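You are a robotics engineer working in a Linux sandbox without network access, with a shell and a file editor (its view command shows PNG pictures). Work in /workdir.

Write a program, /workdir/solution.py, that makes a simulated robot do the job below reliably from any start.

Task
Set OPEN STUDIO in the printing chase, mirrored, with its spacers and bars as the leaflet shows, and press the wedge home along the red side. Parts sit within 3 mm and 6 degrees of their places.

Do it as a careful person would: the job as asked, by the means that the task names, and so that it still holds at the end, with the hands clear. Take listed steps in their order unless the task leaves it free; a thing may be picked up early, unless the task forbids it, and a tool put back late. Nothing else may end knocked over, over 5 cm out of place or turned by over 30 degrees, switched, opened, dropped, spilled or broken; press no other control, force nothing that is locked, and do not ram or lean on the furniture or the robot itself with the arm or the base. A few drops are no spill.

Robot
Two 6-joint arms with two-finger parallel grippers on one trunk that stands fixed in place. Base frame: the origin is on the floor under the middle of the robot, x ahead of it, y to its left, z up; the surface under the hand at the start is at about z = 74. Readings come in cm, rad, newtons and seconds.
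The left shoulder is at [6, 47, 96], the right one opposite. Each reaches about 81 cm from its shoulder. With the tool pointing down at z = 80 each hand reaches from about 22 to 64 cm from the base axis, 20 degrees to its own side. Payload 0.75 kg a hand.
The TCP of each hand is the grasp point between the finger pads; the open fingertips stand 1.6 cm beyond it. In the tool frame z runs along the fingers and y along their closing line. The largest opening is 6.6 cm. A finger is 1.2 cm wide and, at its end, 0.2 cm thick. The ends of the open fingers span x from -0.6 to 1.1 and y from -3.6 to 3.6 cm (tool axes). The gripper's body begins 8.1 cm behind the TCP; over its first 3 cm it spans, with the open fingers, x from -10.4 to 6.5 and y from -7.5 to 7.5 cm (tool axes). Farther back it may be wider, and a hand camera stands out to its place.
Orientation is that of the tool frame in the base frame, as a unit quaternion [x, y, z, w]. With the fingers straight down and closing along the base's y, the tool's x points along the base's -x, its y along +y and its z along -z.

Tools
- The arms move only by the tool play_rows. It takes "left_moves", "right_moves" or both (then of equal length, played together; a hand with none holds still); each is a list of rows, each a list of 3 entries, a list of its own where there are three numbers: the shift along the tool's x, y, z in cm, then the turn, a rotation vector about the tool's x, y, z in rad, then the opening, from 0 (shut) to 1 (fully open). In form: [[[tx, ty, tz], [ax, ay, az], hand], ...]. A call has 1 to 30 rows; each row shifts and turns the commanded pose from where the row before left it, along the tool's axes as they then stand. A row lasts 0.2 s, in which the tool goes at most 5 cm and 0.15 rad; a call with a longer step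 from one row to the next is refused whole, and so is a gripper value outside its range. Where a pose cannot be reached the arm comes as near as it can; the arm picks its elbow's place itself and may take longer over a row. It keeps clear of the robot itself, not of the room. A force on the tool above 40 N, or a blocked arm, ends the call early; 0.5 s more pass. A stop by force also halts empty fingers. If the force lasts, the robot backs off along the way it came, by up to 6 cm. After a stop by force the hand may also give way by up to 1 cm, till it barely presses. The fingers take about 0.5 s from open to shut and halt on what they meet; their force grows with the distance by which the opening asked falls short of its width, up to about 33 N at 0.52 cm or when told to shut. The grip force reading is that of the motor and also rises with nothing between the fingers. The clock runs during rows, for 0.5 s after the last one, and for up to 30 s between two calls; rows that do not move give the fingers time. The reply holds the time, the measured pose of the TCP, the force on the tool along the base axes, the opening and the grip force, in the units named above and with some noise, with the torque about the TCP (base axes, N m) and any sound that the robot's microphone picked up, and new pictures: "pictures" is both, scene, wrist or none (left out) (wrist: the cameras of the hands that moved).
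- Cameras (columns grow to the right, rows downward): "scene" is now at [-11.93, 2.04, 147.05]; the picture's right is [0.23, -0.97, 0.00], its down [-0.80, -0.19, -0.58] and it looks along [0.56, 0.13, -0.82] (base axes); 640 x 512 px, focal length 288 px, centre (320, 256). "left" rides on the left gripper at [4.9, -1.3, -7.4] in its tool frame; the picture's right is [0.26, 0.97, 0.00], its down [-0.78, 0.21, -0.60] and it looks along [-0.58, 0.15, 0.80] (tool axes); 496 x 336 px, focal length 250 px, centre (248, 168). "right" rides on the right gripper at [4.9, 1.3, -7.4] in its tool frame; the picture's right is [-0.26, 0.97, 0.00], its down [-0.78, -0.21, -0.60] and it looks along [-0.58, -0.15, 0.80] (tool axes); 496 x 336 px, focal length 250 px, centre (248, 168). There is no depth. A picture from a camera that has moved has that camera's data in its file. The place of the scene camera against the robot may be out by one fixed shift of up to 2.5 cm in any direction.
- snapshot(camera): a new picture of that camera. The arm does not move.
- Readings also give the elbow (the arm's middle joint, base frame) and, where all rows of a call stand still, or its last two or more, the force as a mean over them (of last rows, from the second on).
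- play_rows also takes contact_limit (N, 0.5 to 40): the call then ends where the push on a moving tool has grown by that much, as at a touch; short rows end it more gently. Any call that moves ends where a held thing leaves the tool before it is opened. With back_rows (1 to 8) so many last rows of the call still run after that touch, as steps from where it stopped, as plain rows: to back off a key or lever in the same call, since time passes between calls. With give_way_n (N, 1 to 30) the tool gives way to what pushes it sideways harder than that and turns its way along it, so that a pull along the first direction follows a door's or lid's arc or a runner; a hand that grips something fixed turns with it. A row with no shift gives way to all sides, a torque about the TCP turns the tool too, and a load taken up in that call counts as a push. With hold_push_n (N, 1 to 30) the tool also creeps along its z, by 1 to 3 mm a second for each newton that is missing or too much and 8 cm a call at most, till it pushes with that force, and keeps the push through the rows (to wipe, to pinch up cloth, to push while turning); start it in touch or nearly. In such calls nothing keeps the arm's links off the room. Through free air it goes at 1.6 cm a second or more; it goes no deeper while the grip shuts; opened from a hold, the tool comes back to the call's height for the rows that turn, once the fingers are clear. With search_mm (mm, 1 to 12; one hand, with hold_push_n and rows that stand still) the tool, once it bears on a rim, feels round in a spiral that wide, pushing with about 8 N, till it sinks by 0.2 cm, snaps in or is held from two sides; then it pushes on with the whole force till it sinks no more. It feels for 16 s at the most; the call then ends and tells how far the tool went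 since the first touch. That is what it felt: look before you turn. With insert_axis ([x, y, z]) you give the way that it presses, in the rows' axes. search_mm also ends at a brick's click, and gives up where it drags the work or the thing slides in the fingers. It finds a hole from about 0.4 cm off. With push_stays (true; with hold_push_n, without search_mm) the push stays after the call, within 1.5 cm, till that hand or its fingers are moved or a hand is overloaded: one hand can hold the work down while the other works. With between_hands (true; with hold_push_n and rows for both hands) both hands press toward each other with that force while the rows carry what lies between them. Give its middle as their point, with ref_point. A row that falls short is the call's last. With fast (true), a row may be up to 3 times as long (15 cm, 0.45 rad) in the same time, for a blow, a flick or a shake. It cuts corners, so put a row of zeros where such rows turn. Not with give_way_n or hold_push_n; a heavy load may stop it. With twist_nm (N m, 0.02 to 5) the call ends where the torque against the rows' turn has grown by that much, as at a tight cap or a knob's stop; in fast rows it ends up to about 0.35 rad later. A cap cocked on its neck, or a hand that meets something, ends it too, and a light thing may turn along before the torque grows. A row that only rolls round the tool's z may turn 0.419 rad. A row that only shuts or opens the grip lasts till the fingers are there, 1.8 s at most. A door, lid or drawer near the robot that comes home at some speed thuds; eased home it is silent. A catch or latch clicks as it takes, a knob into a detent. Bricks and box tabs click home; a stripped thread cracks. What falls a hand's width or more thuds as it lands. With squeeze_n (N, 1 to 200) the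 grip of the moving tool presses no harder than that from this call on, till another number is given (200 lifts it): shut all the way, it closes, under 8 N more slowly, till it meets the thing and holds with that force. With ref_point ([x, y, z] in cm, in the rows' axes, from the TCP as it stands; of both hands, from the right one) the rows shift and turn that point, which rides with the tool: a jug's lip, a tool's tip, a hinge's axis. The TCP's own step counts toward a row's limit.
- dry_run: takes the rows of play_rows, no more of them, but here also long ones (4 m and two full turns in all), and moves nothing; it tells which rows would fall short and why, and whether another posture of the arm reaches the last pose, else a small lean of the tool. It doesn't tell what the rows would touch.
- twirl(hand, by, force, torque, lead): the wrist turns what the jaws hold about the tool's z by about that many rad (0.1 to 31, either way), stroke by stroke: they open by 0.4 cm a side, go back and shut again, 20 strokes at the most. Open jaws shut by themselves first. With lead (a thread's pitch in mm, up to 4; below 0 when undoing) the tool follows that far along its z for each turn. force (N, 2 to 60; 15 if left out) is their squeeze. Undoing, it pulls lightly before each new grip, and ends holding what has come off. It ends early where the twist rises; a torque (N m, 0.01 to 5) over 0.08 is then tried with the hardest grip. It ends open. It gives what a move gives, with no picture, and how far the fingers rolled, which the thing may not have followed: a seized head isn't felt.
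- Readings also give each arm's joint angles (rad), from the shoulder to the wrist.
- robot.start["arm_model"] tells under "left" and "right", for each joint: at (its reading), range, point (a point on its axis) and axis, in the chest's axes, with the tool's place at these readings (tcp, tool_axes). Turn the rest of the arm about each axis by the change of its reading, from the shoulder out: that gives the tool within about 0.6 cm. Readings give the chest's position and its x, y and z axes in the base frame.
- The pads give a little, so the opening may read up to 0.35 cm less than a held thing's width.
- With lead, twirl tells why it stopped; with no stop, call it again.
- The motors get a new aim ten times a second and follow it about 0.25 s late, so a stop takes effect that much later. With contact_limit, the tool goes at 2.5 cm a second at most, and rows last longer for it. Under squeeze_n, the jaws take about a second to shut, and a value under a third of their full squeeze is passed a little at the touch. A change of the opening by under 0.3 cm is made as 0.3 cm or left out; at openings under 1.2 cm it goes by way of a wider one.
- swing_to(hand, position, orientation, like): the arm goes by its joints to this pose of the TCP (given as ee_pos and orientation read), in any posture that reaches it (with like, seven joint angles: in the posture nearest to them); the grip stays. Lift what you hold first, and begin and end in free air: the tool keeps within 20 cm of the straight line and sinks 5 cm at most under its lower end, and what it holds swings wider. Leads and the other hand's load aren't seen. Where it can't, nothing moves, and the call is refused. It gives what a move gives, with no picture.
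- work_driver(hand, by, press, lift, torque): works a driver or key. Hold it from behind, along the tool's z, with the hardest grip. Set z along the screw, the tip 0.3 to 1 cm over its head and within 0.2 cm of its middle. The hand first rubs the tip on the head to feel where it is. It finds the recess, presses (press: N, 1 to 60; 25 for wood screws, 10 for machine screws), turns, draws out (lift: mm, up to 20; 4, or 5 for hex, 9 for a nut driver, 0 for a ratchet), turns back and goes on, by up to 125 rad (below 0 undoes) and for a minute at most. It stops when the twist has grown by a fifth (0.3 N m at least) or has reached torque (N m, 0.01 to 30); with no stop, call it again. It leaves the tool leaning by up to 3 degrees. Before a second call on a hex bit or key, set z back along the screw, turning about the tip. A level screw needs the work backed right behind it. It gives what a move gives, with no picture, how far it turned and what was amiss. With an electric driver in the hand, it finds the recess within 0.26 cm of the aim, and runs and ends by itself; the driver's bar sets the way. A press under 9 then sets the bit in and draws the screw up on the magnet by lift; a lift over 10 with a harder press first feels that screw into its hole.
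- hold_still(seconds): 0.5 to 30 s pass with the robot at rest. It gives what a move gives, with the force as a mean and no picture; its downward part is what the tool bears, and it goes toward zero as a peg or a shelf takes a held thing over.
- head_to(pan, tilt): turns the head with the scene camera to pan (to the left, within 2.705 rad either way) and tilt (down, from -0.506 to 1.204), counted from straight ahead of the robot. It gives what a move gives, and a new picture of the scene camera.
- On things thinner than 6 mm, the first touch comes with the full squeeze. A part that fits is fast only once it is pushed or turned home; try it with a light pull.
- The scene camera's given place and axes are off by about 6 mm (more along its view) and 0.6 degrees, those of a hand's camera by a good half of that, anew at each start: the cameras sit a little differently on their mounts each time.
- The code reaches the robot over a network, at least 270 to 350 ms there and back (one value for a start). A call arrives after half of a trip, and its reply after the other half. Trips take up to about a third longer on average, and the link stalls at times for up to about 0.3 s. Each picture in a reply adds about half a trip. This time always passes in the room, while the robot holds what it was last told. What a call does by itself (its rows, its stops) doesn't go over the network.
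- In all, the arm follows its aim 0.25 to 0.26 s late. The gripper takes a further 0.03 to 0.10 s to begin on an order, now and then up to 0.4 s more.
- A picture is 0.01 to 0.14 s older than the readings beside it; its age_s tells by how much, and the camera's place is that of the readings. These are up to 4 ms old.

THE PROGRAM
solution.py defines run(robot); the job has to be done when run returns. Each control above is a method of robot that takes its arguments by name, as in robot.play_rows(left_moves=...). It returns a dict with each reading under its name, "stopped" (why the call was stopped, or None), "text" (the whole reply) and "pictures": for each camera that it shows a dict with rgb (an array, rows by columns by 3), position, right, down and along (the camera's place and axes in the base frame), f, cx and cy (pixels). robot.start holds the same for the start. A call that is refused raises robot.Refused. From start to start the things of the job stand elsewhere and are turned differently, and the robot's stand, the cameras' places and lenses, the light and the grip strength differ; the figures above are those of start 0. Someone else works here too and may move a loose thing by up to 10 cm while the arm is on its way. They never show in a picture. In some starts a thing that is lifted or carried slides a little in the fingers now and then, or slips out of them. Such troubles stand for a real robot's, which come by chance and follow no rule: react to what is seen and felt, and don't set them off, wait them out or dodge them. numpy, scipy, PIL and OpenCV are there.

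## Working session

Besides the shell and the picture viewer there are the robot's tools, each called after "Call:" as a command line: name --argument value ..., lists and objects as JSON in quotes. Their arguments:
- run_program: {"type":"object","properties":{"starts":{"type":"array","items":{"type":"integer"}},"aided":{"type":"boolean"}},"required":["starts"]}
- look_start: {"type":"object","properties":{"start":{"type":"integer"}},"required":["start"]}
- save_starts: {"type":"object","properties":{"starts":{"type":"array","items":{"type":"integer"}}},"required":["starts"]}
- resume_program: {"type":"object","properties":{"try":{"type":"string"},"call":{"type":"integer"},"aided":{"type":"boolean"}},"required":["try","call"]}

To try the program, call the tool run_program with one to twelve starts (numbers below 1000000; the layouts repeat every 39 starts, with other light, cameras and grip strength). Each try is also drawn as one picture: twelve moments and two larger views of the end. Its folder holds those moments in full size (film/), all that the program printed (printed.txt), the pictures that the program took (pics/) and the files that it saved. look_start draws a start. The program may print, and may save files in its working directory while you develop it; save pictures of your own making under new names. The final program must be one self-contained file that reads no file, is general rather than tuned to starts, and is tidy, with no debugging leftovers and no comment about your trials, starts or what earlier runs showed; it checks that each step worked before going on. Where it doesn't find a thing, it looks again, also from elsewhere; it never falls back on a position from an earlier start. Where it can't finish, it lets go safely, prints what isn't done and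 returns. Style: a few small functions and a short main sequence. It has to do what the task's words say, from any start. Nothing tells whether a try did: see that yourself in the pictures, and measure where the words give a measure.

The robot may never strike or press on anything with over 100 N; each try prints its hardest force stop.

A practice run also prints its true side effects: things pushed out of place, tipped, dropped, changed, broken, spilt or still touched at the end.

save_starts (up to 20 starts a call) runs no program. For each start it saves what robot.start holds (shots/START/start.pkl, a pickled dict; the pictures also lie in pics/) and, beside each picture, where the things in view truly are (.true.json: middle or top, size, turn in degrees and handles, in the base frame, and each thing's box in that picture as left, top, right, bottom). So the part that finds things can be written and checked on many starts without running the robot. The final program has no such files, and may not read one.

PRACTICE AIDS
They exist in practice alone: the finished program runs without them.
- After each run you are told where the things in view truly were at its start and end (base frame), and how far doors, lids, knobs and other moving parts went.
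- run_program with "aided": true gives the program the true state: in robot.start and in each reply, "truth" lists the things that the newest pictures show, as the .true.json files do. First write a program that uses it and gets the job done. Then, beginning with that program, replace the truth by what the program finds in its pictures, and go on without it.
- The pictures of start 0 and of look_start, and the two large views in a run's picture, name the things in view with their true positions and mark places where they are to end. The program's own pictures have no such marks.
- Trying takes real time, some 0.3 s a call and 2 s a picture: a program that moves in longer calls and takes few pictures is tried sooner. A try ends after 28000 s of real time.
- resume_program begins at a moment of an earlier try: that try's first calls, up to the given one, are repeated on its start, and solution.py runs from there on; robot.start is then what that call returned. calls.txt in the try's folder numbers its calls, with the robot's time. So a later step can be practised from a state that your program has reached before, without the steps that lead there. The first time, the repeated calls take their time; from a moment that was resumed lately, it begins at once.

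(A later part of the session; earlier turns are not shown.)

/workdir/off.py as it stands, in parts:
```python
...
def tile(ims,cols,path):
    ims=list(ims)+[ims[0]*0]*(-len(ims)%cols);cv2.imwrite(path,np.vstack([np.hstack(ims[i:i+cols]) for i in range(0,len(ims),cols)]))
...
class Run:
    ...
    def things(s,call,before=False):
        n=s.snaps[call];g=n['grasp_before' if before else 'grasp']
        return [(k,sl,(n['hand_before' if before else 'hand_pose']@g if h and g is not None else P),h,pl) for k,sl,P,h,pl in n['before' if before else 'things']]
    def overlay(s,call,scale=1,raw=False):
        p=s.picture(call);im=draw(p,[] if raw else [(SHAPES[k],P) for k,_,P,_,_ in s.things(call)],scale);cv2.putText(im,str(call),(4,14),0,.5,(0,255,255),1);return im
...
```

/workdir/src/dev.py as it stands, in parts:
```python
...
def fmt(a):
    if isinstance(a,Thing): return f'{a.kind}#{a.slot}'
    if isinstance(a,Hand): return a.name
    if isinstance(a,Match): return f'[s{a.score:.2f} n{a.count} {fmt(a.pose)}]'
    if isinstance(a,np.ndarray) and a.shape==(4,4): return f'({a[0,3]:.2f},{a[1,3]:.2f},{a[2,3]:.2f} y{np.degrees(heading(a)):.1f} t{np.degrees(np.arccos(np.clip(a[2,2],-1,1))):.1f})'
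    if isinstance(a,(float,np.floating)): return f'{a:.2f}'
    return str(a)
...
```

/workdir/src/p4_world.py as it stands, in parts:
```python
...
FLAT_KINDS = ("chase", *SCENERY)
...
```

Call:
run_program --starts '[101,111,105,112,116,140,150,124,136,139,142,145]' --aided true

```text
start 101: the program ran to its end; ended at 1469 s after 609 calls; force stops 0; side effects: none; picture: runs/045_start101/film.png
truly, at the start (base frame, cm): printing chase middle [42.2, 14.0, 74.8], turned -90.0 degrees; metal spacer middle [36.2, -1.7, 75.6], turned 0.0 degrees; letter o block middle [45.9, 37.0, 76.0], turned -90.0 degrees; letter p block middle [26.8, 15.8, 75.2], turned 139.0 degrees; letter e block middle [45.9, 30.5, 76.0], turned -90.0 degrees; letter n block middle [39.0, 48.1, 75.7], turned -22.0 degrees; metal spacer middle [38.9, -11.0, 75.6], turned -115.0 degrees; spacing bar middle [48.4, -5.7, 75.6], turned -90.0 degrees; letter s block middle [22.7, 39.8, 75.2], turned -51.0 degrees; letter t block middle [45.9, 26.8, 76.0], turned -90.0 degrees; letter u block middle [38.5, 34.2, 76.0], turned -90.0 degrees; letter d block middle [44.4, 54.3, 75.2], turned 165.0 degrees; letter i block middle [52.4, 43.4, 75.2], turned -6.0 degrees; letter o block middle [38.5, 30.5, 76.0], turned -90.0 degrees; spacing bar middle [44.3, -5.7, 75.6], turned -90.0 degrees; locking wedge middle [32.4, -7.1, 74.7], turned 95.0 degrees
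truly, at the end (base frame, cm): printing chase middle [41.4, 14.0, 74.8], turned -91.0 degrees; metal spacer middle [45.4, 8.0, 75.2], turned -91.0 degrees; letter o block middle [40.4, 19.4, 75.6], turned 89.0 degrees; letter p block middle [45.4, 12.8, 75.6], turned -91.0 degrees; letter e block middle [45.4, 15.1, 75.6], turned -91.0 degrees; letter n block middle [45.5, 17.5, 75.6], turned 89.0 degrees; metal spacer middle [45.5, 19.9, 75.2], turned 89.0 degrees; spacing bar middle [37.8, 14.0, 75.2], turned -91.0 degrees; letter s block middle [40.3, 8.3, 75.6], turned 89.0 degrees; letter t block middle [40.3, 10.5, 75.6], turned -91.0 degrees; letter u block middle [40.3, 12.9, 75.6], turned -91.0 degrees; letter d block middle [40.4, 15.5, 75.6], turned -91.0 degrees; letter i block middle [40.4, 17.4, 75.6], turned 89.0 degrees; letter o block middle [45.4, 10.2, 75.6], turned 89.0 degrees; spacing bar middle [42.9, 13.9, 75.2], turned 89.0 degrees; locking wedge middle [36.2, 14.1, 75.8], turned -91.0 degrees
calls 610 pics 114 real 1718s cpu 127s clock 1469

start 111: the program ran to its end; ended at 1927 s after 772 calls; force stops 0; side effects: none; picture: runs/045_start111/film.png
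truly, at the start (base frame, cm): printing chase middle [42.2, -1.5, 74.8], turned -92.0 degrees; metal spacer middle [33.7, -16.7, 75.4], turned -87.0 degrees; letter o block middle [45.4, 20.4, 76.0], turned 117.0 degrees; letter p block middle [38.5, 11.9, 76.0], turned -90.0 degrees; letter e block middle [43.8, 13.1, 76.0], turned -167.0 degrees; letter n block middle [40.6, 36.4, 75.2], turned -6.0 degrees; metal spacer middle [30.9, -23.5, 74.8], turned 49.0 degrees; spacing bar middle [48.4, -20.7, 75.6], turned -90.0 degrees; letter s block middle [38.5, 26.7, 76.0], turned -90.0 degrees; letter t block middle [51.2, 24.1, 75.2], turned -171.0 degrees; letter u block middle [38.7, 16.4, 76.0], turned 57.0 degrees; letter d block middle [32.1, 37.0, 75.2], turned -55.0 degrees; letter i block middle [55.8, 23.5, 75.2], turned -178.0 degrees; letter o block middle [32.7, 16.1, 75.6], turned -38.0 degrees; spacing bar middle [44.3, -20.7, 75.6], turned -90.0 degrees; locking wedge middle [40.9, -27.1, 75.5], turned -95.0 degrees
truly, at the end (base frame, cm): printing chase middle [42.7, -2.1, 74.8], turned -91.0 degrees; metal spacer middle [46.9, 3.7, 75.2], turned -91.0 degrees; letter o block middle [41.8, 3.3, 75.6], turned -91.0 degrees; letter p block middle [46.7, -3.4, 75.6], turned -91.0 degrees; letter e block middle [46.8, -1.1, 75.6], turned -91.0 degrees; letter n block middle [46.8, 1.3, 75.6], turned 89.0 degrees; metal spacer middle [46.6, -8.2, 75.2], turned -91.0 degrees; spacing bar middle [39.1, -2.0, 75.2], turned -91.0 degrees; letter s block middle [41.5, -7.8, 75.6], turned 89.0 degrees; letter t block middle [41.6, -5.6, 75.6], turned -91.0 degrees; letter u block middle [41.6, -3.2, 75.6], turned -91.0 degrees; letter d block middle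 [41.7, -0.6, 75.6], turned -91.0 degrees; letter i block middle [41.7, 1.3, 75.6], turned 89.0 degrees; letter o block middle [46.7, -6.0, 75.6], turned 89.0 degrees; spacing bar middle [44.2, -2.2, 75.2], turned 89.0 degrees; locking wedge middle [37.5, -2.0, 75.8], turned -91.0 degrees
 265 !trouble no room for the fingers beside the spacer 
 624 !earlier wedge#20 0 [-0.18 -0.6  -0.1  -0.46  0.    0.  ]
 669 !earlier wedge#20 0 [ 0.01 -0.57 -0.07 -0.45 -0.    0.  ]
 677 !cut short stopped in row 30 (right hand): the held thing left the tool; the commanded pose is now the me
 677 !trouble the right arm was stopped: stopped in row 30 (right hand): the held thing left the tool; the com
 677 !dropped wedge#20 (30.34,-15.86,79.36 y35.1 t0.7)
calls 773 pics 144 real 2256s cpu 233s clock 1927

start 105: the program ran to its end; ended at 1392 s after 591 calls; force stops 0; side effects: none; picture: runs/045_start105/film.png
truly, at the start (base frame, cm): printing chase middle [52.2, 4.0, 74.8], turned -90.0 degrees; metal spacer middle [46.2, -11.7, 75.6], turned 0.0 degrees; letter o block middle [55.9, 27.0, 76.0], turned -90.0 degrees; letter p block middle [47.4, 15.9, 76.0], turned -92.0 degrees; letter e block middle [66.3, 30.5, 75.2], turned -1.0 degrees; letter n block middle [55.8, 42.8, 75.2], turned -87.0 degrees; metal spacer middle [32.7, -11.2, 74.8], turned -51.0 degrees; spacing bar middle [58.4, -15.7, 75.6], turned -90.0 degrees; letter s block middle [35.0, 21.9, 75.2], turned -94.0 degrees; letter t block middle [55.9, 16.8, 76.0], turned -90.0 degrees; letter u block middle [48.5, 24.2, 76.0], turned -90.0 degrees; letter d block middle [38.4, 37.4, 75.2], turned -147.0 degrees; letter i block middle [55.9, 23.6, 76.0], turned -90.0 degrees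; letter o block middle [48.5, 20.5, 76.0], turned -90.0 degrees; spacing bar middle [54.3, -15.7, 75.6], turned -90.0 degrees; locking wedge middle [50.3, -15.7, 76.1], turned -90.0 degrees
truly, at the end (base frame, cm): printing chase middle [51.8, 3.9, 74.8], turned -90.0 degrees; metal spacer middle [55.9, -2.1, 75.2], turned 90.0 degrees; letter o block middle [50.7, 9.3, 75.6], turned 90.0 degrees; letter p block middle [55.8, 2.8, 75.6], turned -90.0 degrees; letter e block middle [55.8, 5.0, 75.6], turned -90.0 degrees; letter n block middle [55.8, 7.5, 75.6], turned 90.0 degrees; metal spacer middle [55.8, 9.9, 75.2], turned -90.0 degrees; spacing bar middle [48.2, 3.9, 75.2], turned -90.0 degrees; letter s block middle [50.8, -1.9, 75.6], turned 90.0 degrees; letter t block middle [50.8, 0.4, 75.6], turned -90.0 degrees; letter u block middle [50.7, 2.8, 75.6], turned -90.0 degrees; letter d block middle [50.7, 5.3, 75.6], turned -90.0 degrees; letter i block middle [50.7, 7.3, 75.6], turned -90.0 degrees; letter o block middle [55.9, 0.2, 75.6], turned 90.0 degrees; spacing bar middle [53.3, 3.9, 75.2], turned -90.0 degrees; locking wedge middle [46.6, 3.8, 75.8], turned -90.0 degrees
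calls 592 pics 99 real 1643s cpu 113s clock 1392

start 112: the program ran to its end; ended at 1431 s after 640 calls; force stops 0; side effects: none; picture: runs/045_start112/film.png
truly, at the start (base frame, cm): printing chase middle [52.2, 4.0, 74.8], turned -90.0 degrees; metal spacer middle [43.7, -10.6, 75.4], turned 68.0 degrees; letter o block middle [64.6, 31.5, 75.2], turned -99.0 degrees; letter p block middle [40.8, 17.0, 75.2], turned -94.0 degrees; letter e block middle [55.9, 20.5, 76.0], turned -90.0 degrees; letter n block middle [56.6, 43.2, 75.2], turned 145.0 degrees; metal spacer middle [39.7, -23.4, 74.8], turned 40.0 degrees; spacing bar middle [58.4, -15.7, 75.6], turned -90.0 degrees; letter s block middle [33.7, 29.5, 75.2], turned -74.0 degrees; letter t block middle [57.5, 16.6, 76.0], turned 90.0 degrees; letter u block middle [48.5, 21.1, 76.0], turned -36.0 degrees; letter d block middle [39.3, 38.0, 75.2], turned 82.0 degrees; letter i block middle [62.8, 27.2, 75.2], turned 92.0 degrees; letter o block middle [42.1, 21.6, 75.2], turned 70.0 degrees; spacing bar middle [54.3, -15.7, 75.6], turned -90.0 degrees; locking wedge middle [50.3, -15.7, 76.1], turned -90.0 degrees
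truly, at the end (base frame, cm): printing chase middle [51.7, 4.6, 74.8], turned -90.0 degrees; metal spacer middle [55.8, 10.6, 75.2], turned -90.0 degrees; letter o block middle [50.7, 10.1, 75.6], turned 90.0 degrees; letter p block middle [55.8, 3.5, 75.6], turned -90.0 degrees; letter e block middle [55.8, 5.8, 75.6], turned -90.0 degrees; letter n block middle [55.8, 8.2, 75.6], turned -90.0 degrees; metal spacer middle [55.8, -1.3, 75.2], turned -90.0 degrees; spacing bar middle [48.2, 4.6, 75.2], turned -90.0 degrees; letter s block middle [50.7, -1.1, 75.6], turned 90.0 degrees; letter t block middle [50.7, 1.2, 75.6], turned -90.0 degrees; letter u block middle [50.7, 3.6, 75.6], turned -90.0 degrees; letter d block middle [50.7, 6.1, 75.6], turned -90.0 degrees; letter i block middle [50.7, 8.1, 75.6], turned 90.0 degrees; letter o block middle [55.8, 1.0, 75.6], turned -90.0 degrees; spacing bar middle [53.3, 4.7, 75.2], turned -90.0 degrees; locking wedge middle [46.6, 4.6, 75.8], turned -90.0 degrees
calls 641 pics 110 real 1698s cpu 109s clock 1431

start 116: the program ran to its end; ended at 1602 s after 699 calls; force stops 0; side effects: none; picture: runs/045_start116/film.png
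truly, at the start (base frame, cm): printing chase middle [47.2, 4.0, 74.8], turned -90.0 degrees; metal spacer middle [41.2, -11.7, 75.6], turned 0.0 degrees; letter o block middle [50.9, 27.0, 76.0], turned -90.0 degrees; letter p block middle [43.5, 16.9, 76.0], turned -90.0 degrees; letter e block middle [50.9, 20.5, 76.0], turned -90.0 degrees; letter n block middle [44.8, 41.3, 75.2], turned 14.0 degrees; metal spacer middle [34.8, -13.5, 74.8], turned 9.0 degrees; spacing bar middle [53.4, -15.7, 75.6], turned -90.0 degrees; letter s block middle [31.2, 28.2, 75.2], turned 167.0 degrees; letter t block middle [61.5, 30.3, 75.2], turned 75.0 degrees; letter u block middle [43.5, 24.2, 76.0], turned -90.0 degrees; letter d block middle [41.3, 34.1, 76.0], turned -33.0 degrees; letter i block middle [50.1, 16.8, 76.0], turned -99.0 degrees; letter o block middle [43.5, 20.5, 76.0], turned -90.0 degrees; spacing bar middle [49.3, -15.7, 75.6], turned -90.0 degrees; locking wedge middle [41.3, -25.6, 75.0], turned 0.0 degrees
truly, at the end (base frame, cm): printing chase middle [46.7, 4.3, 74.8], turned -90.0 degrees; metal spacer middle [50.7, -1.7, 75.2], turned 90.0 degrees; letter o block middle [45.7, 9.7, 75.6], turned 90.0 degrees; letter p block middle [50.8, 3.1, 75.6], turned -90.0 degrees; letter e block middle [50.8, 5.4, 75.6], turned -90.0 degrees; letter n block middle [50.8, 7.8, 75.6], turned -90.0 degrees; metal spacer middle [50.8, 10.3, 75.2], turned 90.0 degrees; spacing bar middle [48.2, 4.2, 75.2], turned -90.0 degrees; letter s block middle [45.6, -1.4, 75.6], turned -90.0 degrees; letter t block middle [45.7, 0.8, 75.6], turned -90.0 degrees; letter u block middle [45.7, 3.2, 75.6], turned -90.0 degrees; letter d block middle [45.7, 5.8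, 75.6], turned -90.0 degrees; letter i block middle [45.7, 7.7, 75.6], turned 90.0 degrees; letter o block middle [50.8, 0.6, 75.6], turned 90.0 degrees; spacing bar middle [43.1, 4.4, 75.2], turned -90.0 degrees; locking wedge middle [41.6, 4.3, 75.8], turned -90.0 degrees
 297 !cut short stopped in row 4 (right hand): the held thing left the tool; the commanded pose is now the mea
 297 !trouble the right arm was stopped: stopped in row 4 (right hand): the held thing left the tool; the comm
 297 !dropped bar#16 (49.76,-15.56,79.49 y90.6 t0.3)
 299 !resync [-0.   -0.02  0.    0.01 -0.01 -0.  ]
 391 !trouble the left hand has met something 
calls 700 pics 118 real 1857s cpu 133s clock 1602

start 140: the program ran to its end; ended at 1540 s after 634 calls; force stops 0; side effects: none; picture: runs/045_start140/film.png
truly, at the start (base frame, cm): printing chase middle [42.2, 14.0, 74.8], turned -90.0 degrees; metal spacer middle [36.2, -1.7, 75.6], turned 0.0 degrees; letter o block middle [45.9, 37.0, 76.0], turned -90.0 degrees; letter p block middle [26.8, 15.8, 75.2], turned 139.0 degrees; letter e block middle [45.9, 30.5, 76.0], turned -90.0 degrees; letter n block middle [39.0, 48.1, 75.7], turned -22.0 degrees; metal spacer middle [38.9, -11.0, 75.6], turned -115.0 degrees; spacing bar middle [48.4, -5.7, 75.6], turned -90.0 degrees; letter s block middle [22.7, 39.8, 75.2], turned -51.0 degrees; letter t block middle [45.9, 26.8, 76.0], turned -90.0 degrees; letter u block middle [38.5, 34.2, 76.0], turned -90.0 degrees; letter d block middle [44.4, 54.3, 75.2], turned 165.0 degrees; letter i block middle [52.4, 43.4, 75.2], turned -6.0 degrees; letter o block middle [38.5, 30.5, 76.0], turned -90.0 degrees; spacing bar middle [44.3, -5.7,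 75.6], turned -90.0 degrees; locking wedge middle [32.4, -7.1, 74.7], turned 95.0 degrees
truly, at the end (base frame, cm): printing chase middle [41.4, 14.1, 74.8], turned -90.0 degrees; metal spacer middle [45.5, 8.1, 75.2], turned -90.0 degrees; letter o block middle [45.5, 10.4, 75.6], turned 90.0 degrees; letter p block middle [45.5, 13.0, 75.6], turned -90.0 degrees; letter e block middle [45.4, 15.2, 75.6], turned -90.0 degrees; letter n block middle [45.4, 17.7, 75.6], turned 90.0 degrees; metal spacer middle [45.4, 20.0, 75.2], turned 90.0 degrees; spacing bar middle [42.9, 14.0, 75.2], turned -90.0 degrees; letter s block middle [40.4, 8.3, 75.6], turned 90.0 degrees; letter t block middle [40.4, 10.6, 75.6], turned -90.0 degrees; letter u block middle [40.4, 13.0, 75.6], turned -90.0 degrees; letter d block middle [40.3, 15.5, 75.6], turned -90.0 degrees; letter i block middle [40.3, 17.5, 75.6], turned 90.0 degrees; letter o block middle [40.3, 19.5, 75.6], turned 90.0 degrees; spacing bar middle [37.8, 14.0, 75.2], turned 90.0 degrees; locking wedge middle [36.2, 14.0, 75.8], turned -90.0 degrees
 310 !cut short stopped in row 5 (left hand): the held thing left the tool; the commanded pose is now the meas
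 310 !trouble the left arm was stopped: stopped in row 5 (left hand): the held thing left the tool; the comman
 310 !dropped bar#18 (44.78,-5.72,80.53 y89.1 t0.6)
 347 !resync [ 0.01 -0.01 -0.01 -0.01  0.    0.02]
calls 635 pics 113 real 1808s cpu 126s clock 1540

start 150: the program ran to its end; ended at 2141 s after 848 calls; force stops 0; side effects: none; picture: runs/045_start150/film.png
truly, at the start (base frame, cm): printing chase middle [42.2, -1.5, 74.8], turned -92.0 degrees; metal spacer middle [33.7, -16.7, 75.4], turned -87.0 degrees; letter o block middle [45.4, 20.4, 76.0], turned 117.0 degrees; letter p block middle [38.5, 11.9, 76.0], turned -90.0 degrees; letter e block middle [43.8, 13.1, 76.0], turned -167.0 degrees; letter n block middle [40.6, 36.4, 75.2], turned -6.0 degrees; metal spacer middle [30.9, -23.5, 74.8], turned 49.0 degrees; spacing bar middle [48.4, -20.7, 75.6], turned -90.0 degrees; letter s block middle [38.5, 26.7, 76.0], turned -90.0 degrees; letter t block middle [51.2, 24.1, 75.2], turned -171.0 degrees; letter u block middle [38.7, 16.4, 76.0], turned 57.0 degrees; letter d block middle [32.1, 37.0, 75.2], turned -55.0 degrees; letter i block middle [55.8, 23.5, 75.2], turned -178.0 degrees; letter o block middle [32.7, 16.1, 75.6], turned -38.0 degrees; spacing bar middle [44.3, -20.7, 75.6], turned -90.0 degrees; locking wedge middle [40.9, -27.1, 75.5], turned -95.0 degrees
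truly, at the end (base frame, cm): printing chase middle [42.8, -1.8, 74.8], turned -94.0 degrees; metal spacer middle [47.2, 3.9, 75.2], turned 87.0 degrees; letter o block middle [46.7, -5.7, 75.6], turned 87.0 degrees; letter p block middle [46.8, -3.2, 75.6], turned -93.0 degrees; letter e block middle [47.0, -0.9, 75.6], turned -93.0 degrees; letter n block middle [47.1, 1.5, 75.6], turned -93.0 degrees; metal spacer middle [46.5, -8.0, 75.2], turned -93.0 degrees; spacing bar middle [39.2, -1.6, 75.2], turned -93.0 degrees; letter s block middle [41.5, -7.5, 75.6], turned 87.0 degrees; letter t block middle [41.6, -5.2, 75.6], turned -93.0 degrees; letter u block middle [41.7, -2.8, 75.6], turned -93.0 degrees; letter d block middle [41.9, -0.3, 75.6], turned -93.0 degrees; letter i block middle [42.0, 1.7, 75.6], turned 87.0 degrees; letter o block middle [42.1, 3.7, 75.6], turned -93.0 degrees; spacing bar middle [44.3, -1.9, 75.2], turned 87.0 degrees; locking wedge middle [37.7, -1.4, 75.8], turned 87.0 degrees
 123 !trouble the O is not where it was 
 213 !trouble the left hand has met something 
 681 !earlier wedge#18 2 [-0.   -0.2   0.05  0.   -0.   -0.  ]
 704 !trouble the wedge is not where it was 
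 720 !trouble the wedge lay too awkwardly to be passed on 
 747 !trouble no room for the fingers beside the wedge 
calls 849 pics 153 real 2569s cpu 315s clock 2140

start 124: the program ran to its end; ended at 1536 s after 669 calls; force stops 0; side effects: none; picture: runs/045_start124/film.png
truly, at the start (base frame, cm): printing chase middle [52.3, 10.0, 74.8], turned -88.0 degrees; metal spacer middle [46.2, -6.7, 75.6], turned 0.0 degrees; letter o block middle [65.8, 35.5, 75.2], turned 5.0 degrees; letter p block middle [38.1, 14.5, 75.2], turned -47.0 degrees; letter e block middle [55.9, 25.5, 76.0], turned -90.0 degrees; letter n block middle [44.4, 45.9, 75.2], turned 53.0 degrees; metal spacer middle [46.6, -17.9, 75.6], turned -97.0 degrees; spacing bar middle [58.4, -10.7, 75.6], turned -90.0 degrees; letter s block middle [48.5, 36.7, 76.0], turned -90.0 degrees; letter t block middle [55.9, 21.9, 76.0], turned -90.0 degrees; letter u block middle [42.7, 28.3, 75.6], turned -120.0 degrees; letter d block middle [35.3, 39.1, 75.2], turned 120.0 degrees; letter i block middle [52.5, 29.5, 76.0], turned 179.0 degrees; letter o block middle [48.5, 25.5, 76.0], turned -90.0 degrees; spacing bar middle [60.2, -20.3, 74.8], turned 1.0 degrees; locking wedge middle [50.3, -10.7, 76.1], turned -90.0 degrees
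truly, at the end (base frame, cm): printing chase middle [51.8, 11.3, 74.8], turned -88.0 degrees; metal spacer middle [56.1, 5.4, 75.2], turned 92.0 degrees; letter o block middle [50.6, 16.6, 75.6], turned 92.0 degrees; letter p block middle [55.9, 10.3, 75.6], turned -88.0 degrees; letter e block middle [55.8, 12.5, 75.6], turned -88.0 degrees; letter n block middle [55.7, 15.0, 75.6], turned -88.0 degrees; metal spacer middle [55.6, 17.3, 75.2], turned 92.0 degrees; spacing bar middle [53.3, 11.3, 75.2], turned -88.0 degrees; letter s block middle [51.0, 5.5, 75.6], turned 92.0 degrees; letter t block middle [50.9, 7.7, 75.6], turned -88.0 degrees; letter u block middle [50.8, 10.1, 75.6], turned -88.0 degrees; letter d block middle [50.7, 12.7, 75.6], turned -88.0 degrees; letter i block middle [50.6, 14.6, 75.6], turned 92.0 degrees; letter o block middle [56.0, 7.7, 75.6], turned 92.0 degrees; spacing bar middle [48.2, 11.1, 75.2], turned 92.0 degrees; locking wedge middle [46.7, 11.1, 75.8], turned -88.0 degrees
calls 670 pics 116 real 1814s cpu 119s clock 1536

start 136: the program ran to its end; ended at 1556 s after 711 calls; force stops 0; side effects: none; picture: runs/045_start136/film.png
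truly, at the start (base frame, cm): printing chase middle [52.2, 9.0, 74.8], turned -90.0 degrees; metal spacer middle [46.2, -6.7, 75.6], turned 0.0 degrees; letter o block middle [55.9, 30.3, 76.0], turned 159.0 degrees; letter p block middle [40.7, 21.5, 75.2], turned 152.0 degrees; letter e block middle [55.9, 25.5, 76.0], turned -90.0 degrees; letter n block middle [39.9, 47.6, 75.2], turned 57.0 degrees; metal spacer middle [41.5, -10.1, 74.8], turned 31.0 degrees; spacing bar middle [64.6, -16.3, 75.3], turned 162.0 degrees; letter s block middle [35.5, 30.0, 75.2], turned -60.0 degrees; letter t block middle [55.9, 21.8, 76.0], turned -90.0 degrees; letter u block middle [42.1, 27.0, 75.2], turned 65.0 degrees; letter d block middle [39.5, 41.7, 75.2], turned 63.0 degrees; letter i block middle [64.7, 35.2, 75.2], turned -166.0 degrees; letter o block middle [48.5, 25.5, 76.0], turned -90.0 degrees; spacing bar middle [54.0, -14.7, 75.6], turned -90.0 degrees; locking wedge middle [50.3, -10.7, 76.1], turned -90.0 degrees
truly, at the end (base frame, cm): printing chase middle [51.9, 8.7, 74.8], turned -90.0 degrees; metal spacer middle [56.0, 2.7, 75.2], turned 90.0 degrees; letter o block middle [50.8, 14.1, 75.6], turned -90.0 degrees; letter p block middle [55.9, 7.6, 75.6], turned -90.0 degrees; letter e block middle [55.9, 9.8, 75.6], turned -90.0 degrees; letter n block middle [55.9, 12.3, 75.6], turned -90.0 degrees; metal spacer middle [55.9, 14.7, 75.2], turned -90.0 degrees; spacing bar middle [48.3, 8.6, 75.2], turned -90.0 degrees; letter s block middle [50.9, 2.9, 75.6], turned 90.0 degrees; letter t block middle [50.9, 5.2, 75.6], turned -90.0 degrees; letter u block middle [50.8, 7.6, 75.6], turned -90.0 degrees; letter d block middle [50.8, 10.1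, 75.6], turned -90.0 degrees; letter i block middle [50.8, 12.1, 75.6], turned 90.0 degrees; letter o block middle [56.0, 5.0, 75.6], turned 90.0 degrees; spacing bar middle [53.4, 8.7, 75.2], turned -90.0 degrees; locking wedge middle [46.7, 8.7, 75.8], turned -90.0 degrees
 313 !earlier spacer#16 0 [-0.25  0.09  0.53  0.36  0.   -0.  ]
calls 712 pics 119 real 1815s cpu 128s clock 1556

start 139: the program ran to its end; ended at 311 s after 86 calls; force stops 0; side effects: none; picture: runs/045_start139/film.png
truly, at the start (base frame, cm): printing chase middle [52.2, 4.0, 74.8], turned -90.0 degrees; metal spacer middle [46.1, -9.2, 75.6], turned -123.0 degrees; letter o block middle [55.9, 27.0, 76.0], turned -90.0 degrees; letter p block middle [36.1, 17.3, 75.2], turned -1.0 degrees; letter e block middle [65.8, 30.2, 75.2], turned -170.0 degrees; letter n block middle [46.5, 40.8, 75.2], turned -138.0 degrees; metal spacer middle [45.6, -25.5, 74.8], turned -79.0 degrees; spacing bar middle [58.4, -15.7, 75.6], turned -90.0 degrees; letter s block middle [37.2, 27.0, 75.2], turned 116.0 degrees; letter t block middle [55.9, 16.9, 76.0], turned -90.0 degrees; letter u block middle [48.5, 24.2, 76.0], turned -90.0 degrees; letter d block middle [40.4, 39.7, 75.2], turned -44.0 degrees; letter i block middle [61.9, 32.6, 74.6], turned -121.0 degrees; letter o block middle [42.2, 19.2, 75.2], turned 3.0 degrees; spacing bar middle [54.3, -15.7, 75.6], turned -90.0 degrees; locking wedge middle [50.3, -15.7, 76.1], turned -90.0 degrees
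truly, at the end (base frame, cm): printing chase middle [52.2, 4.0, 74.8], turned -90.0 degrees; metal spacer middle [46.1, -9.2, 75.6], turned -123.0 degrees; letter o block middle [55.9, 27.0, 76.0], turned -90.0 degrees; letter p block middle [36.1, 17.3, 75.2], turned -1.0 degrees; letter e block middle [65.8, 30.2, 75.2], turned -170.0 degrees; letter n block middle [46.5, 40.8, 75.2], turned -138.0 degrees; metal spacer middle [45.6, -25.5, 74.8], turned -79.0 degrees; spacing bar middle [58.4, -15.7, 75.6], turned -90.0 degrees; letter s block middle [37.2, 27.0, 75.2], turned 116.0 degrees; letter t block middle [55.9, 16.9, 76.0], turned -90.0 degrees; letter u block middle [48.5, 24.2, 76.0], turned -90.0 degrees; letter d block middle [40.4, 39.7, 75.2], turned -44.0 degrees; letter i block middle [65.2, 41.0, 74.6], turned -167.0 degrees; letter o block middle [42.2, 19.2, 75.2], turned 3.0 degrees; spacing bar middle [54.3, -15.7, 75.6], turned -90.0 degrees; locking wedge middle [50.3, -15.7, 76.1], turned -90.0 degrees
  60 !trouble no hand reaches there 
  82 !failed Traceback (most recent call last):
  File "solution.py", line 2281, in run
    work(world)
    ~~
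Not done: could not draw the chase nearer (no hand reaches there).
calls 87 pics 41 real 431s cpu 103s clock 310

start 142: the program ran to its end; ended at 1603 s after 677 calls; force stops 0; side effects: none; picture: runs/045_start142/film.png
truly, at the start (base frame, cm): printing chase middle [52.2, 4.0, 74.8], turned -90.0 degrees; metal spacer middle [45.5, -9.3, 75.6], turned -91.0 degrees; letter o block middle [56.8, 24.4, 76.0], turned 93.0 degrees; letter p block middle [37.5, 10.2, 75.2], turned -98.0 degrees; letter e block middle [55.9, 20.5, 76.0], turned -90.0 degrees; letter n block middle [46.8, 43.3, 75.2], turned 146.0 degrees; metal spacer middle [43.9, -25.1, 74.8], turned -113.0 degrees; spacing bar middle [56.3, -25.5, 74.8], turned -1.0 degrees; letter s block middle [33.1, 20.0, 75.2], turned 106.0 degrees; letter t block middle [55.9, 16.9, 76.0], turned -90.0 degrees; letter u block middle [48.5, 24.2, 76.0], turned -90.0 degrees; letter d block middle [48.3, 35.3, 76.0], turned -90.0 degrees; letter i block middle [67.1, 33.2, 75.2], turned 117.0 degrees; letter o block middle [42.4, 21.1, 75.2], turned -87.0 degrees; spacing bar middle [54.3, -15.7, 75.6], turned -90.0 degrees; locking wedge middle [50.3, -15.7, 76.1], turned -90.0 degrees
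truly, at the end (base frame, cm): printing chase middle [51.7, 4.2, 74.8], turned -90.0 degrees; metal spacer middle [55.8, 10.2, 75.2], turned -90.0 degrees; letter o block middle [55.8, 0.6, 75.6], turned 90.0 degrees; letter p block middle [55.8, 3.1, 75.6], turned -90.0 degrees; letter e block middle [55.8, 5.4, 75.6], turned -90.0 degrees; letter n block middle [55.8, 7.8, 75.6], turned -90.0 degrees; metal spacer middle [55.8, -1.7, 75.2], turned -90.0 degrees; spacing bar middle [48.2, 4.3, 75.2], turned -90.0 degrees; letter s block middle [50.7, -1.5, 75.6], turned -90.0 degrees; letter t block middle [50.7, 0.7, 75.6], turned -90.0 degrees; letter u block middle [50.7, 3.1, 75.6], turned -90.0 degrees; letter d block middle [50.7, 5.7, 75.6], turned -90.0 degrees; letter i block middle [50.7, 7.6, 75.6], turned 90.0 degrees; letter o block middle [50.7, 9.6, 75.6], turned 90.0 degrees; spacing bar middle [53.3, 4.2, 75.2], turned -90.0 degrees; locking wedge middle [46.6, 4.2, 75.8], turned 90.0 degrees
calls 678 pics 122 real 1922s cpu 128s clock 1603

start 145: the program ran to its end; ended at 1379 s after 578 calls; force stops 0; side effects: none; picture: runs/045_start145/film.png
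truly, at the start (base frame, cm): printing chase middle [42.2, 9.0, 74.8], turned -90.0 degrees; metal spacer middle [34.0, -4.3, 75.5], turned 66.0 degrees; letter o block middle [55.3, 35.7, 75.2], turned -52.0 degrees; letter p block middle [31.7, 22.3, 75.2], turned -86.0 degrees; letter e block middle [45.9, 25.5, 76.0], turned -90.0 degrees; letter n block middle [25.9, 41.4, 75.2], turned -171.0 degrees; metal spacer middle [30.3, -14.7, 74.8], turned -44.0 degrees; spacing bar middle [55.4, -16.6, 75.3], turned -16.0 degrees; letter s block middle [22.4, 31.5, 75.2], turned -110.0 degrees; letter t block middle [45.9, 21.8, 76.0], turned -90.0 degrees; letter u block middle [38.5, 29.2, 76.0], turned -90.0 degrees; letter d block middle [42.1, 42.9, 75.8], turned 63.0 degrees; letter i block middle [45.9, 28.6, 76.0], turned -90.0 degrees; letter o block middle [38.5, 25.5, 76.0], turned -90.0 degrees; spacing bar middle [44.3, -10.7, 75.6], turned -90.0 degrees; locking wedge middle [40.3, -10.7, 76.1], turned -90.0 degrees
truly, at the end (base frame, cm): printing chase middle [42.1, 8.8, 74.8], turned -89.0 degrees; metal spacer middle [46.2, 2.9, 75.2], turned 91.0 degrees; letter o block middle [41.0, 14.2, 75.6], turned 91.0 degrees; letter p block middle [46.2, 7.7, 75.6], turned -89.0 degrees; letter e block middle [46.1, 10.0, 75.6], turned -89.0 degrees; letter n block middle [46.1, 12.4, 75.6], turned 91.0 degrees; metal spacer middle [46.1, 14.8, 75.2], turned -89.0 degrees; spacing bar middle [43.6, 8.8, 75.2], turned 91.0 degrees; letter s block middle [41.1, 3.0, 75.6], turned -89.0 degrees; letter t block middle [41.1, 5.3, 75.6], turned -89.0 degrees; letter u block middle [41.1, 7.7, 75.6], turned -89.0 degrees; letter d block middle [41.0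, 10.2, 75.6], turned -89.0 degrees; letter i block middle [41.0, 12.2, 75.6], turned 91.0 degrees; letter o block middle [46.2, 5.2, 75.6], turned -89.0 degrees; spacing bar middle [38.5, 8.7, 75.2], turned -89.0 degrees; locking wedge middle [36.9, 8.7, 75.8], turned -89.0 degrees
calls 579 pics 104 real 1653s cpu 122s clock 1378
```

```bash
cd /workdir
grep -v "track\|absorb\|unfit\|settled" runs/045_start139/log.txt | awk '$1>=30' | cut -c1-160 | grep -v "found.* 0\.[0-6][0-9]$" | head -40; cat > an86.py <<'E'
from off import *
r=Run('045_start139')
cs=sorted(r.snaps);print(cs)
for c in (cs[-12],cs[-1]):
    print(c,[(k,fmt(P)) for k,s,P,h,p in r.things(c) if k in FLAT_KINDS+('P','O','spacer','wedge')])
tile([r.overlay(c) for c in (cs[-14],cs[-12],cs[-1])],3,'v/a.png')
E
python3 an86.py
```

```text
  31 found I [s0.62 n20 (45.70,12.42,75.28 y-3.2 t100.3)] 0.79
  31 found I [s0.70 n23 (45.66,12.61,75.44 y173.4 t100.3)] 0.85
  39 found chase [s0.97 n252 (52.78,3.00,74.09 y-89.0 t2.2)] 0.98
  42 found bar board [s0.77 n118 (52.02,-14.68,75.16 y91.2 t1.9)] 0.84
  42 found bar board [s0.80 n121 (53.15,-15.74,73.82 y1.2 t3.6)] 0.72
  46 found bar board [s0.74 n111 (52.25,-16.31,74.33 y90.3 t1.0)] 0.80
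  48 found bar [s0.99 n75 (58.30,-16.29,75.60 y91.4 t2.6)] 1.00
  48 found bar [s0.99 n81 (54.13,-16.29,75.74 y90.6 t1.5)] 0.99
  48 found wedge [s0.95 n82 (50.13,-16.30,76.33 y90.4 t0.7)] 0.97
  50 found spacer [s0.85 n40 (45.44,-26.15,74.87 y101.8 t8.3)] 0.92
  52 found spacer [s0.62 n34 (59.10,-6.61,75.99 y-29.5 t104.6)] 0.78
  52 found spacer [s0.41 n21 (64.03,-20.86,77.14 y44.3 t152.5)] 0.70
  56 found spacer [s0.69 n25 (55.66,-20.63,77.36 y93.5 t75.2)] 0.70
  58 found spacer [s0.97 n37 (45.95,-9.79,75.48 y57.1 t4.1)] 0.99
  60 !chase (51.99,3.52,74.80 y-90.2 t0.3) (37.00,3.52,74.79 y-90.2 t0.3)
  60 !stage I#14 (45.70,11.99,73.26 y-4.3 t132.2) None 1000 None
  60 !drag I#14 (45.70,11.99,73.26 y-4.3 t132.2) [-0. -1.  0.]
  60 !trouble no hand reaches there 
  62 !chase (51.99,3.51,74.79 y-90.2 t0.3) (37.00,3.52,74.79 y-90.2 t0.3)
  62 !stage I#14 (45.70,11.99,73.25 y-4.4 t132.2) None 1000 None
  62 !drag I#14 (45.70,11.99,73.25 y-4.4 t132.2) [-0. -1.  0.]
  62 !trouble no hand reaches there 
  64 !chase (51.99,3.51,74.80 y-90.2 t0.2) (37.00,3.52,74.79 y-90.2 t0.3)
  64 !stage I#14 (45.70,11.98,73.26 y-4.4 t132.2) None 1000 None
  64 !drag I#14 (45.70,11.98,73.26 y-4.4 t132.2) [-0. -1.  0.]
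  64 !trouble no hand reaches there 
  66 !chase (52.00,3.51,74.80 y-90.2 t0.2) (37.00,3.52,74.79 y-90.2 t0.3)
  66 !stage I#14 (45.70,11.98,73.26 y-4.3 t132.2) None 1000 None
  66 !drag I#14 (45.70,11.98,73.26 y-4.3 t132.2) [-0. -1.  0.]
  66 !trouble no hand reaches there 
  68 !chase (52.00,3.51,74.80 y-90.2 t0.2) (37.00,3.52,74.79 y-90.2 t0.3)
  68 !stage I#14 (45.70,11.98,73.26 y-4.3 t132.2) None 1000 None
  68 !drag I#14 (45.70,11.98,73.26 y-4.3 t132.2) [-0. -1.  0.]
  68 !trouble no hand reaches there 
  70 !chase (52.00,3.51,74.80 y-90.2 t0.2) (37.00,3.52,74.79 y-90.2 t0.3)
  70 !stage I#14 (45.70,11.98,73.26 y-4.3 t132.2) None 1000 None
  70 !drag I#14 (45.70,11.98,73.26 y-4.3 t132.2) [-0. -1.  0.]
  70 !trouble no hand reaches there 
  72 !chase (52.00,3.51,74.80 y-90.2 t0.2) (37.00,3.52,74.79 y-90.2 t0.3)
  72 !stage I#14 (45.70,11.98,73.26 y-4.3 t132.2) None 1000 None
[1, 2, 5, 7, 9, 11, 13, 15, 17, 19, 21, 23, 25, 27, 29, 31, 34, 39, 42, 44, 46, 48, 50, 52, 54, 56, 58, 60, 62, 64, 66, 68, 70, 72, 74, 76, 78, 80, 82, 84]
62 [('chase', '(51.99,3.51,74.79 y-90.2 t0.3)'), ('leaflet', '(67.39,3.37,88.80 y-90.0 t0.0)'), ('letter board', '(52.02,25.76,74.40 y89.9 t0.0)'), ('O', '(55.73,26.64,75.97 y90.1 t3.7)'), ('O', '(42.04,18.77,75.15 y2.5 t0.0)'), ('P', '(35.93,16.97,75.16 y-1.9 t3.4)'), ('bar board', '(50.49,-16.33,74.40 y90.7 t0.0)'), ('wedge', '(50.12,-16.30,76.17 y90.0 t0.1)'), ('spacer', '(45.37,-26.07,74.96 y102.2 t3.2)'), ('spacer', '(45.88,-9.81,75.65 y57.0 t0.1)')]
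84 [('chase', '(52.01,3.51,74.81 y-90.2 t0.2)'), ('leaflet', '(67.28,3.36,88.80 y-90.1 t0.0)'), ('letter board', '(52.04,25.75,74.40 y89.9 t0.0)'), ('O', '(55.74,26.63,75.97 y90.2 t3.7)'), ('O', '(42.05,18.76,75.16 y2.5 t0.0)'), ('P', '(35.94,16.96,75.16 y-1.9 t3.4)'), ('bar board', '(50.49,-16.34,74.40 y90.6 t0.0)'), ('wedge', '(50.10,-16.32,76.18 y90.0 t0.0)'), ('spacer', '(45.36,-26.10,74.96 y102.1 t3.4)'), ('spacer', '(45.87,-9.85,75.63 y56.8 t0.1)')]
```

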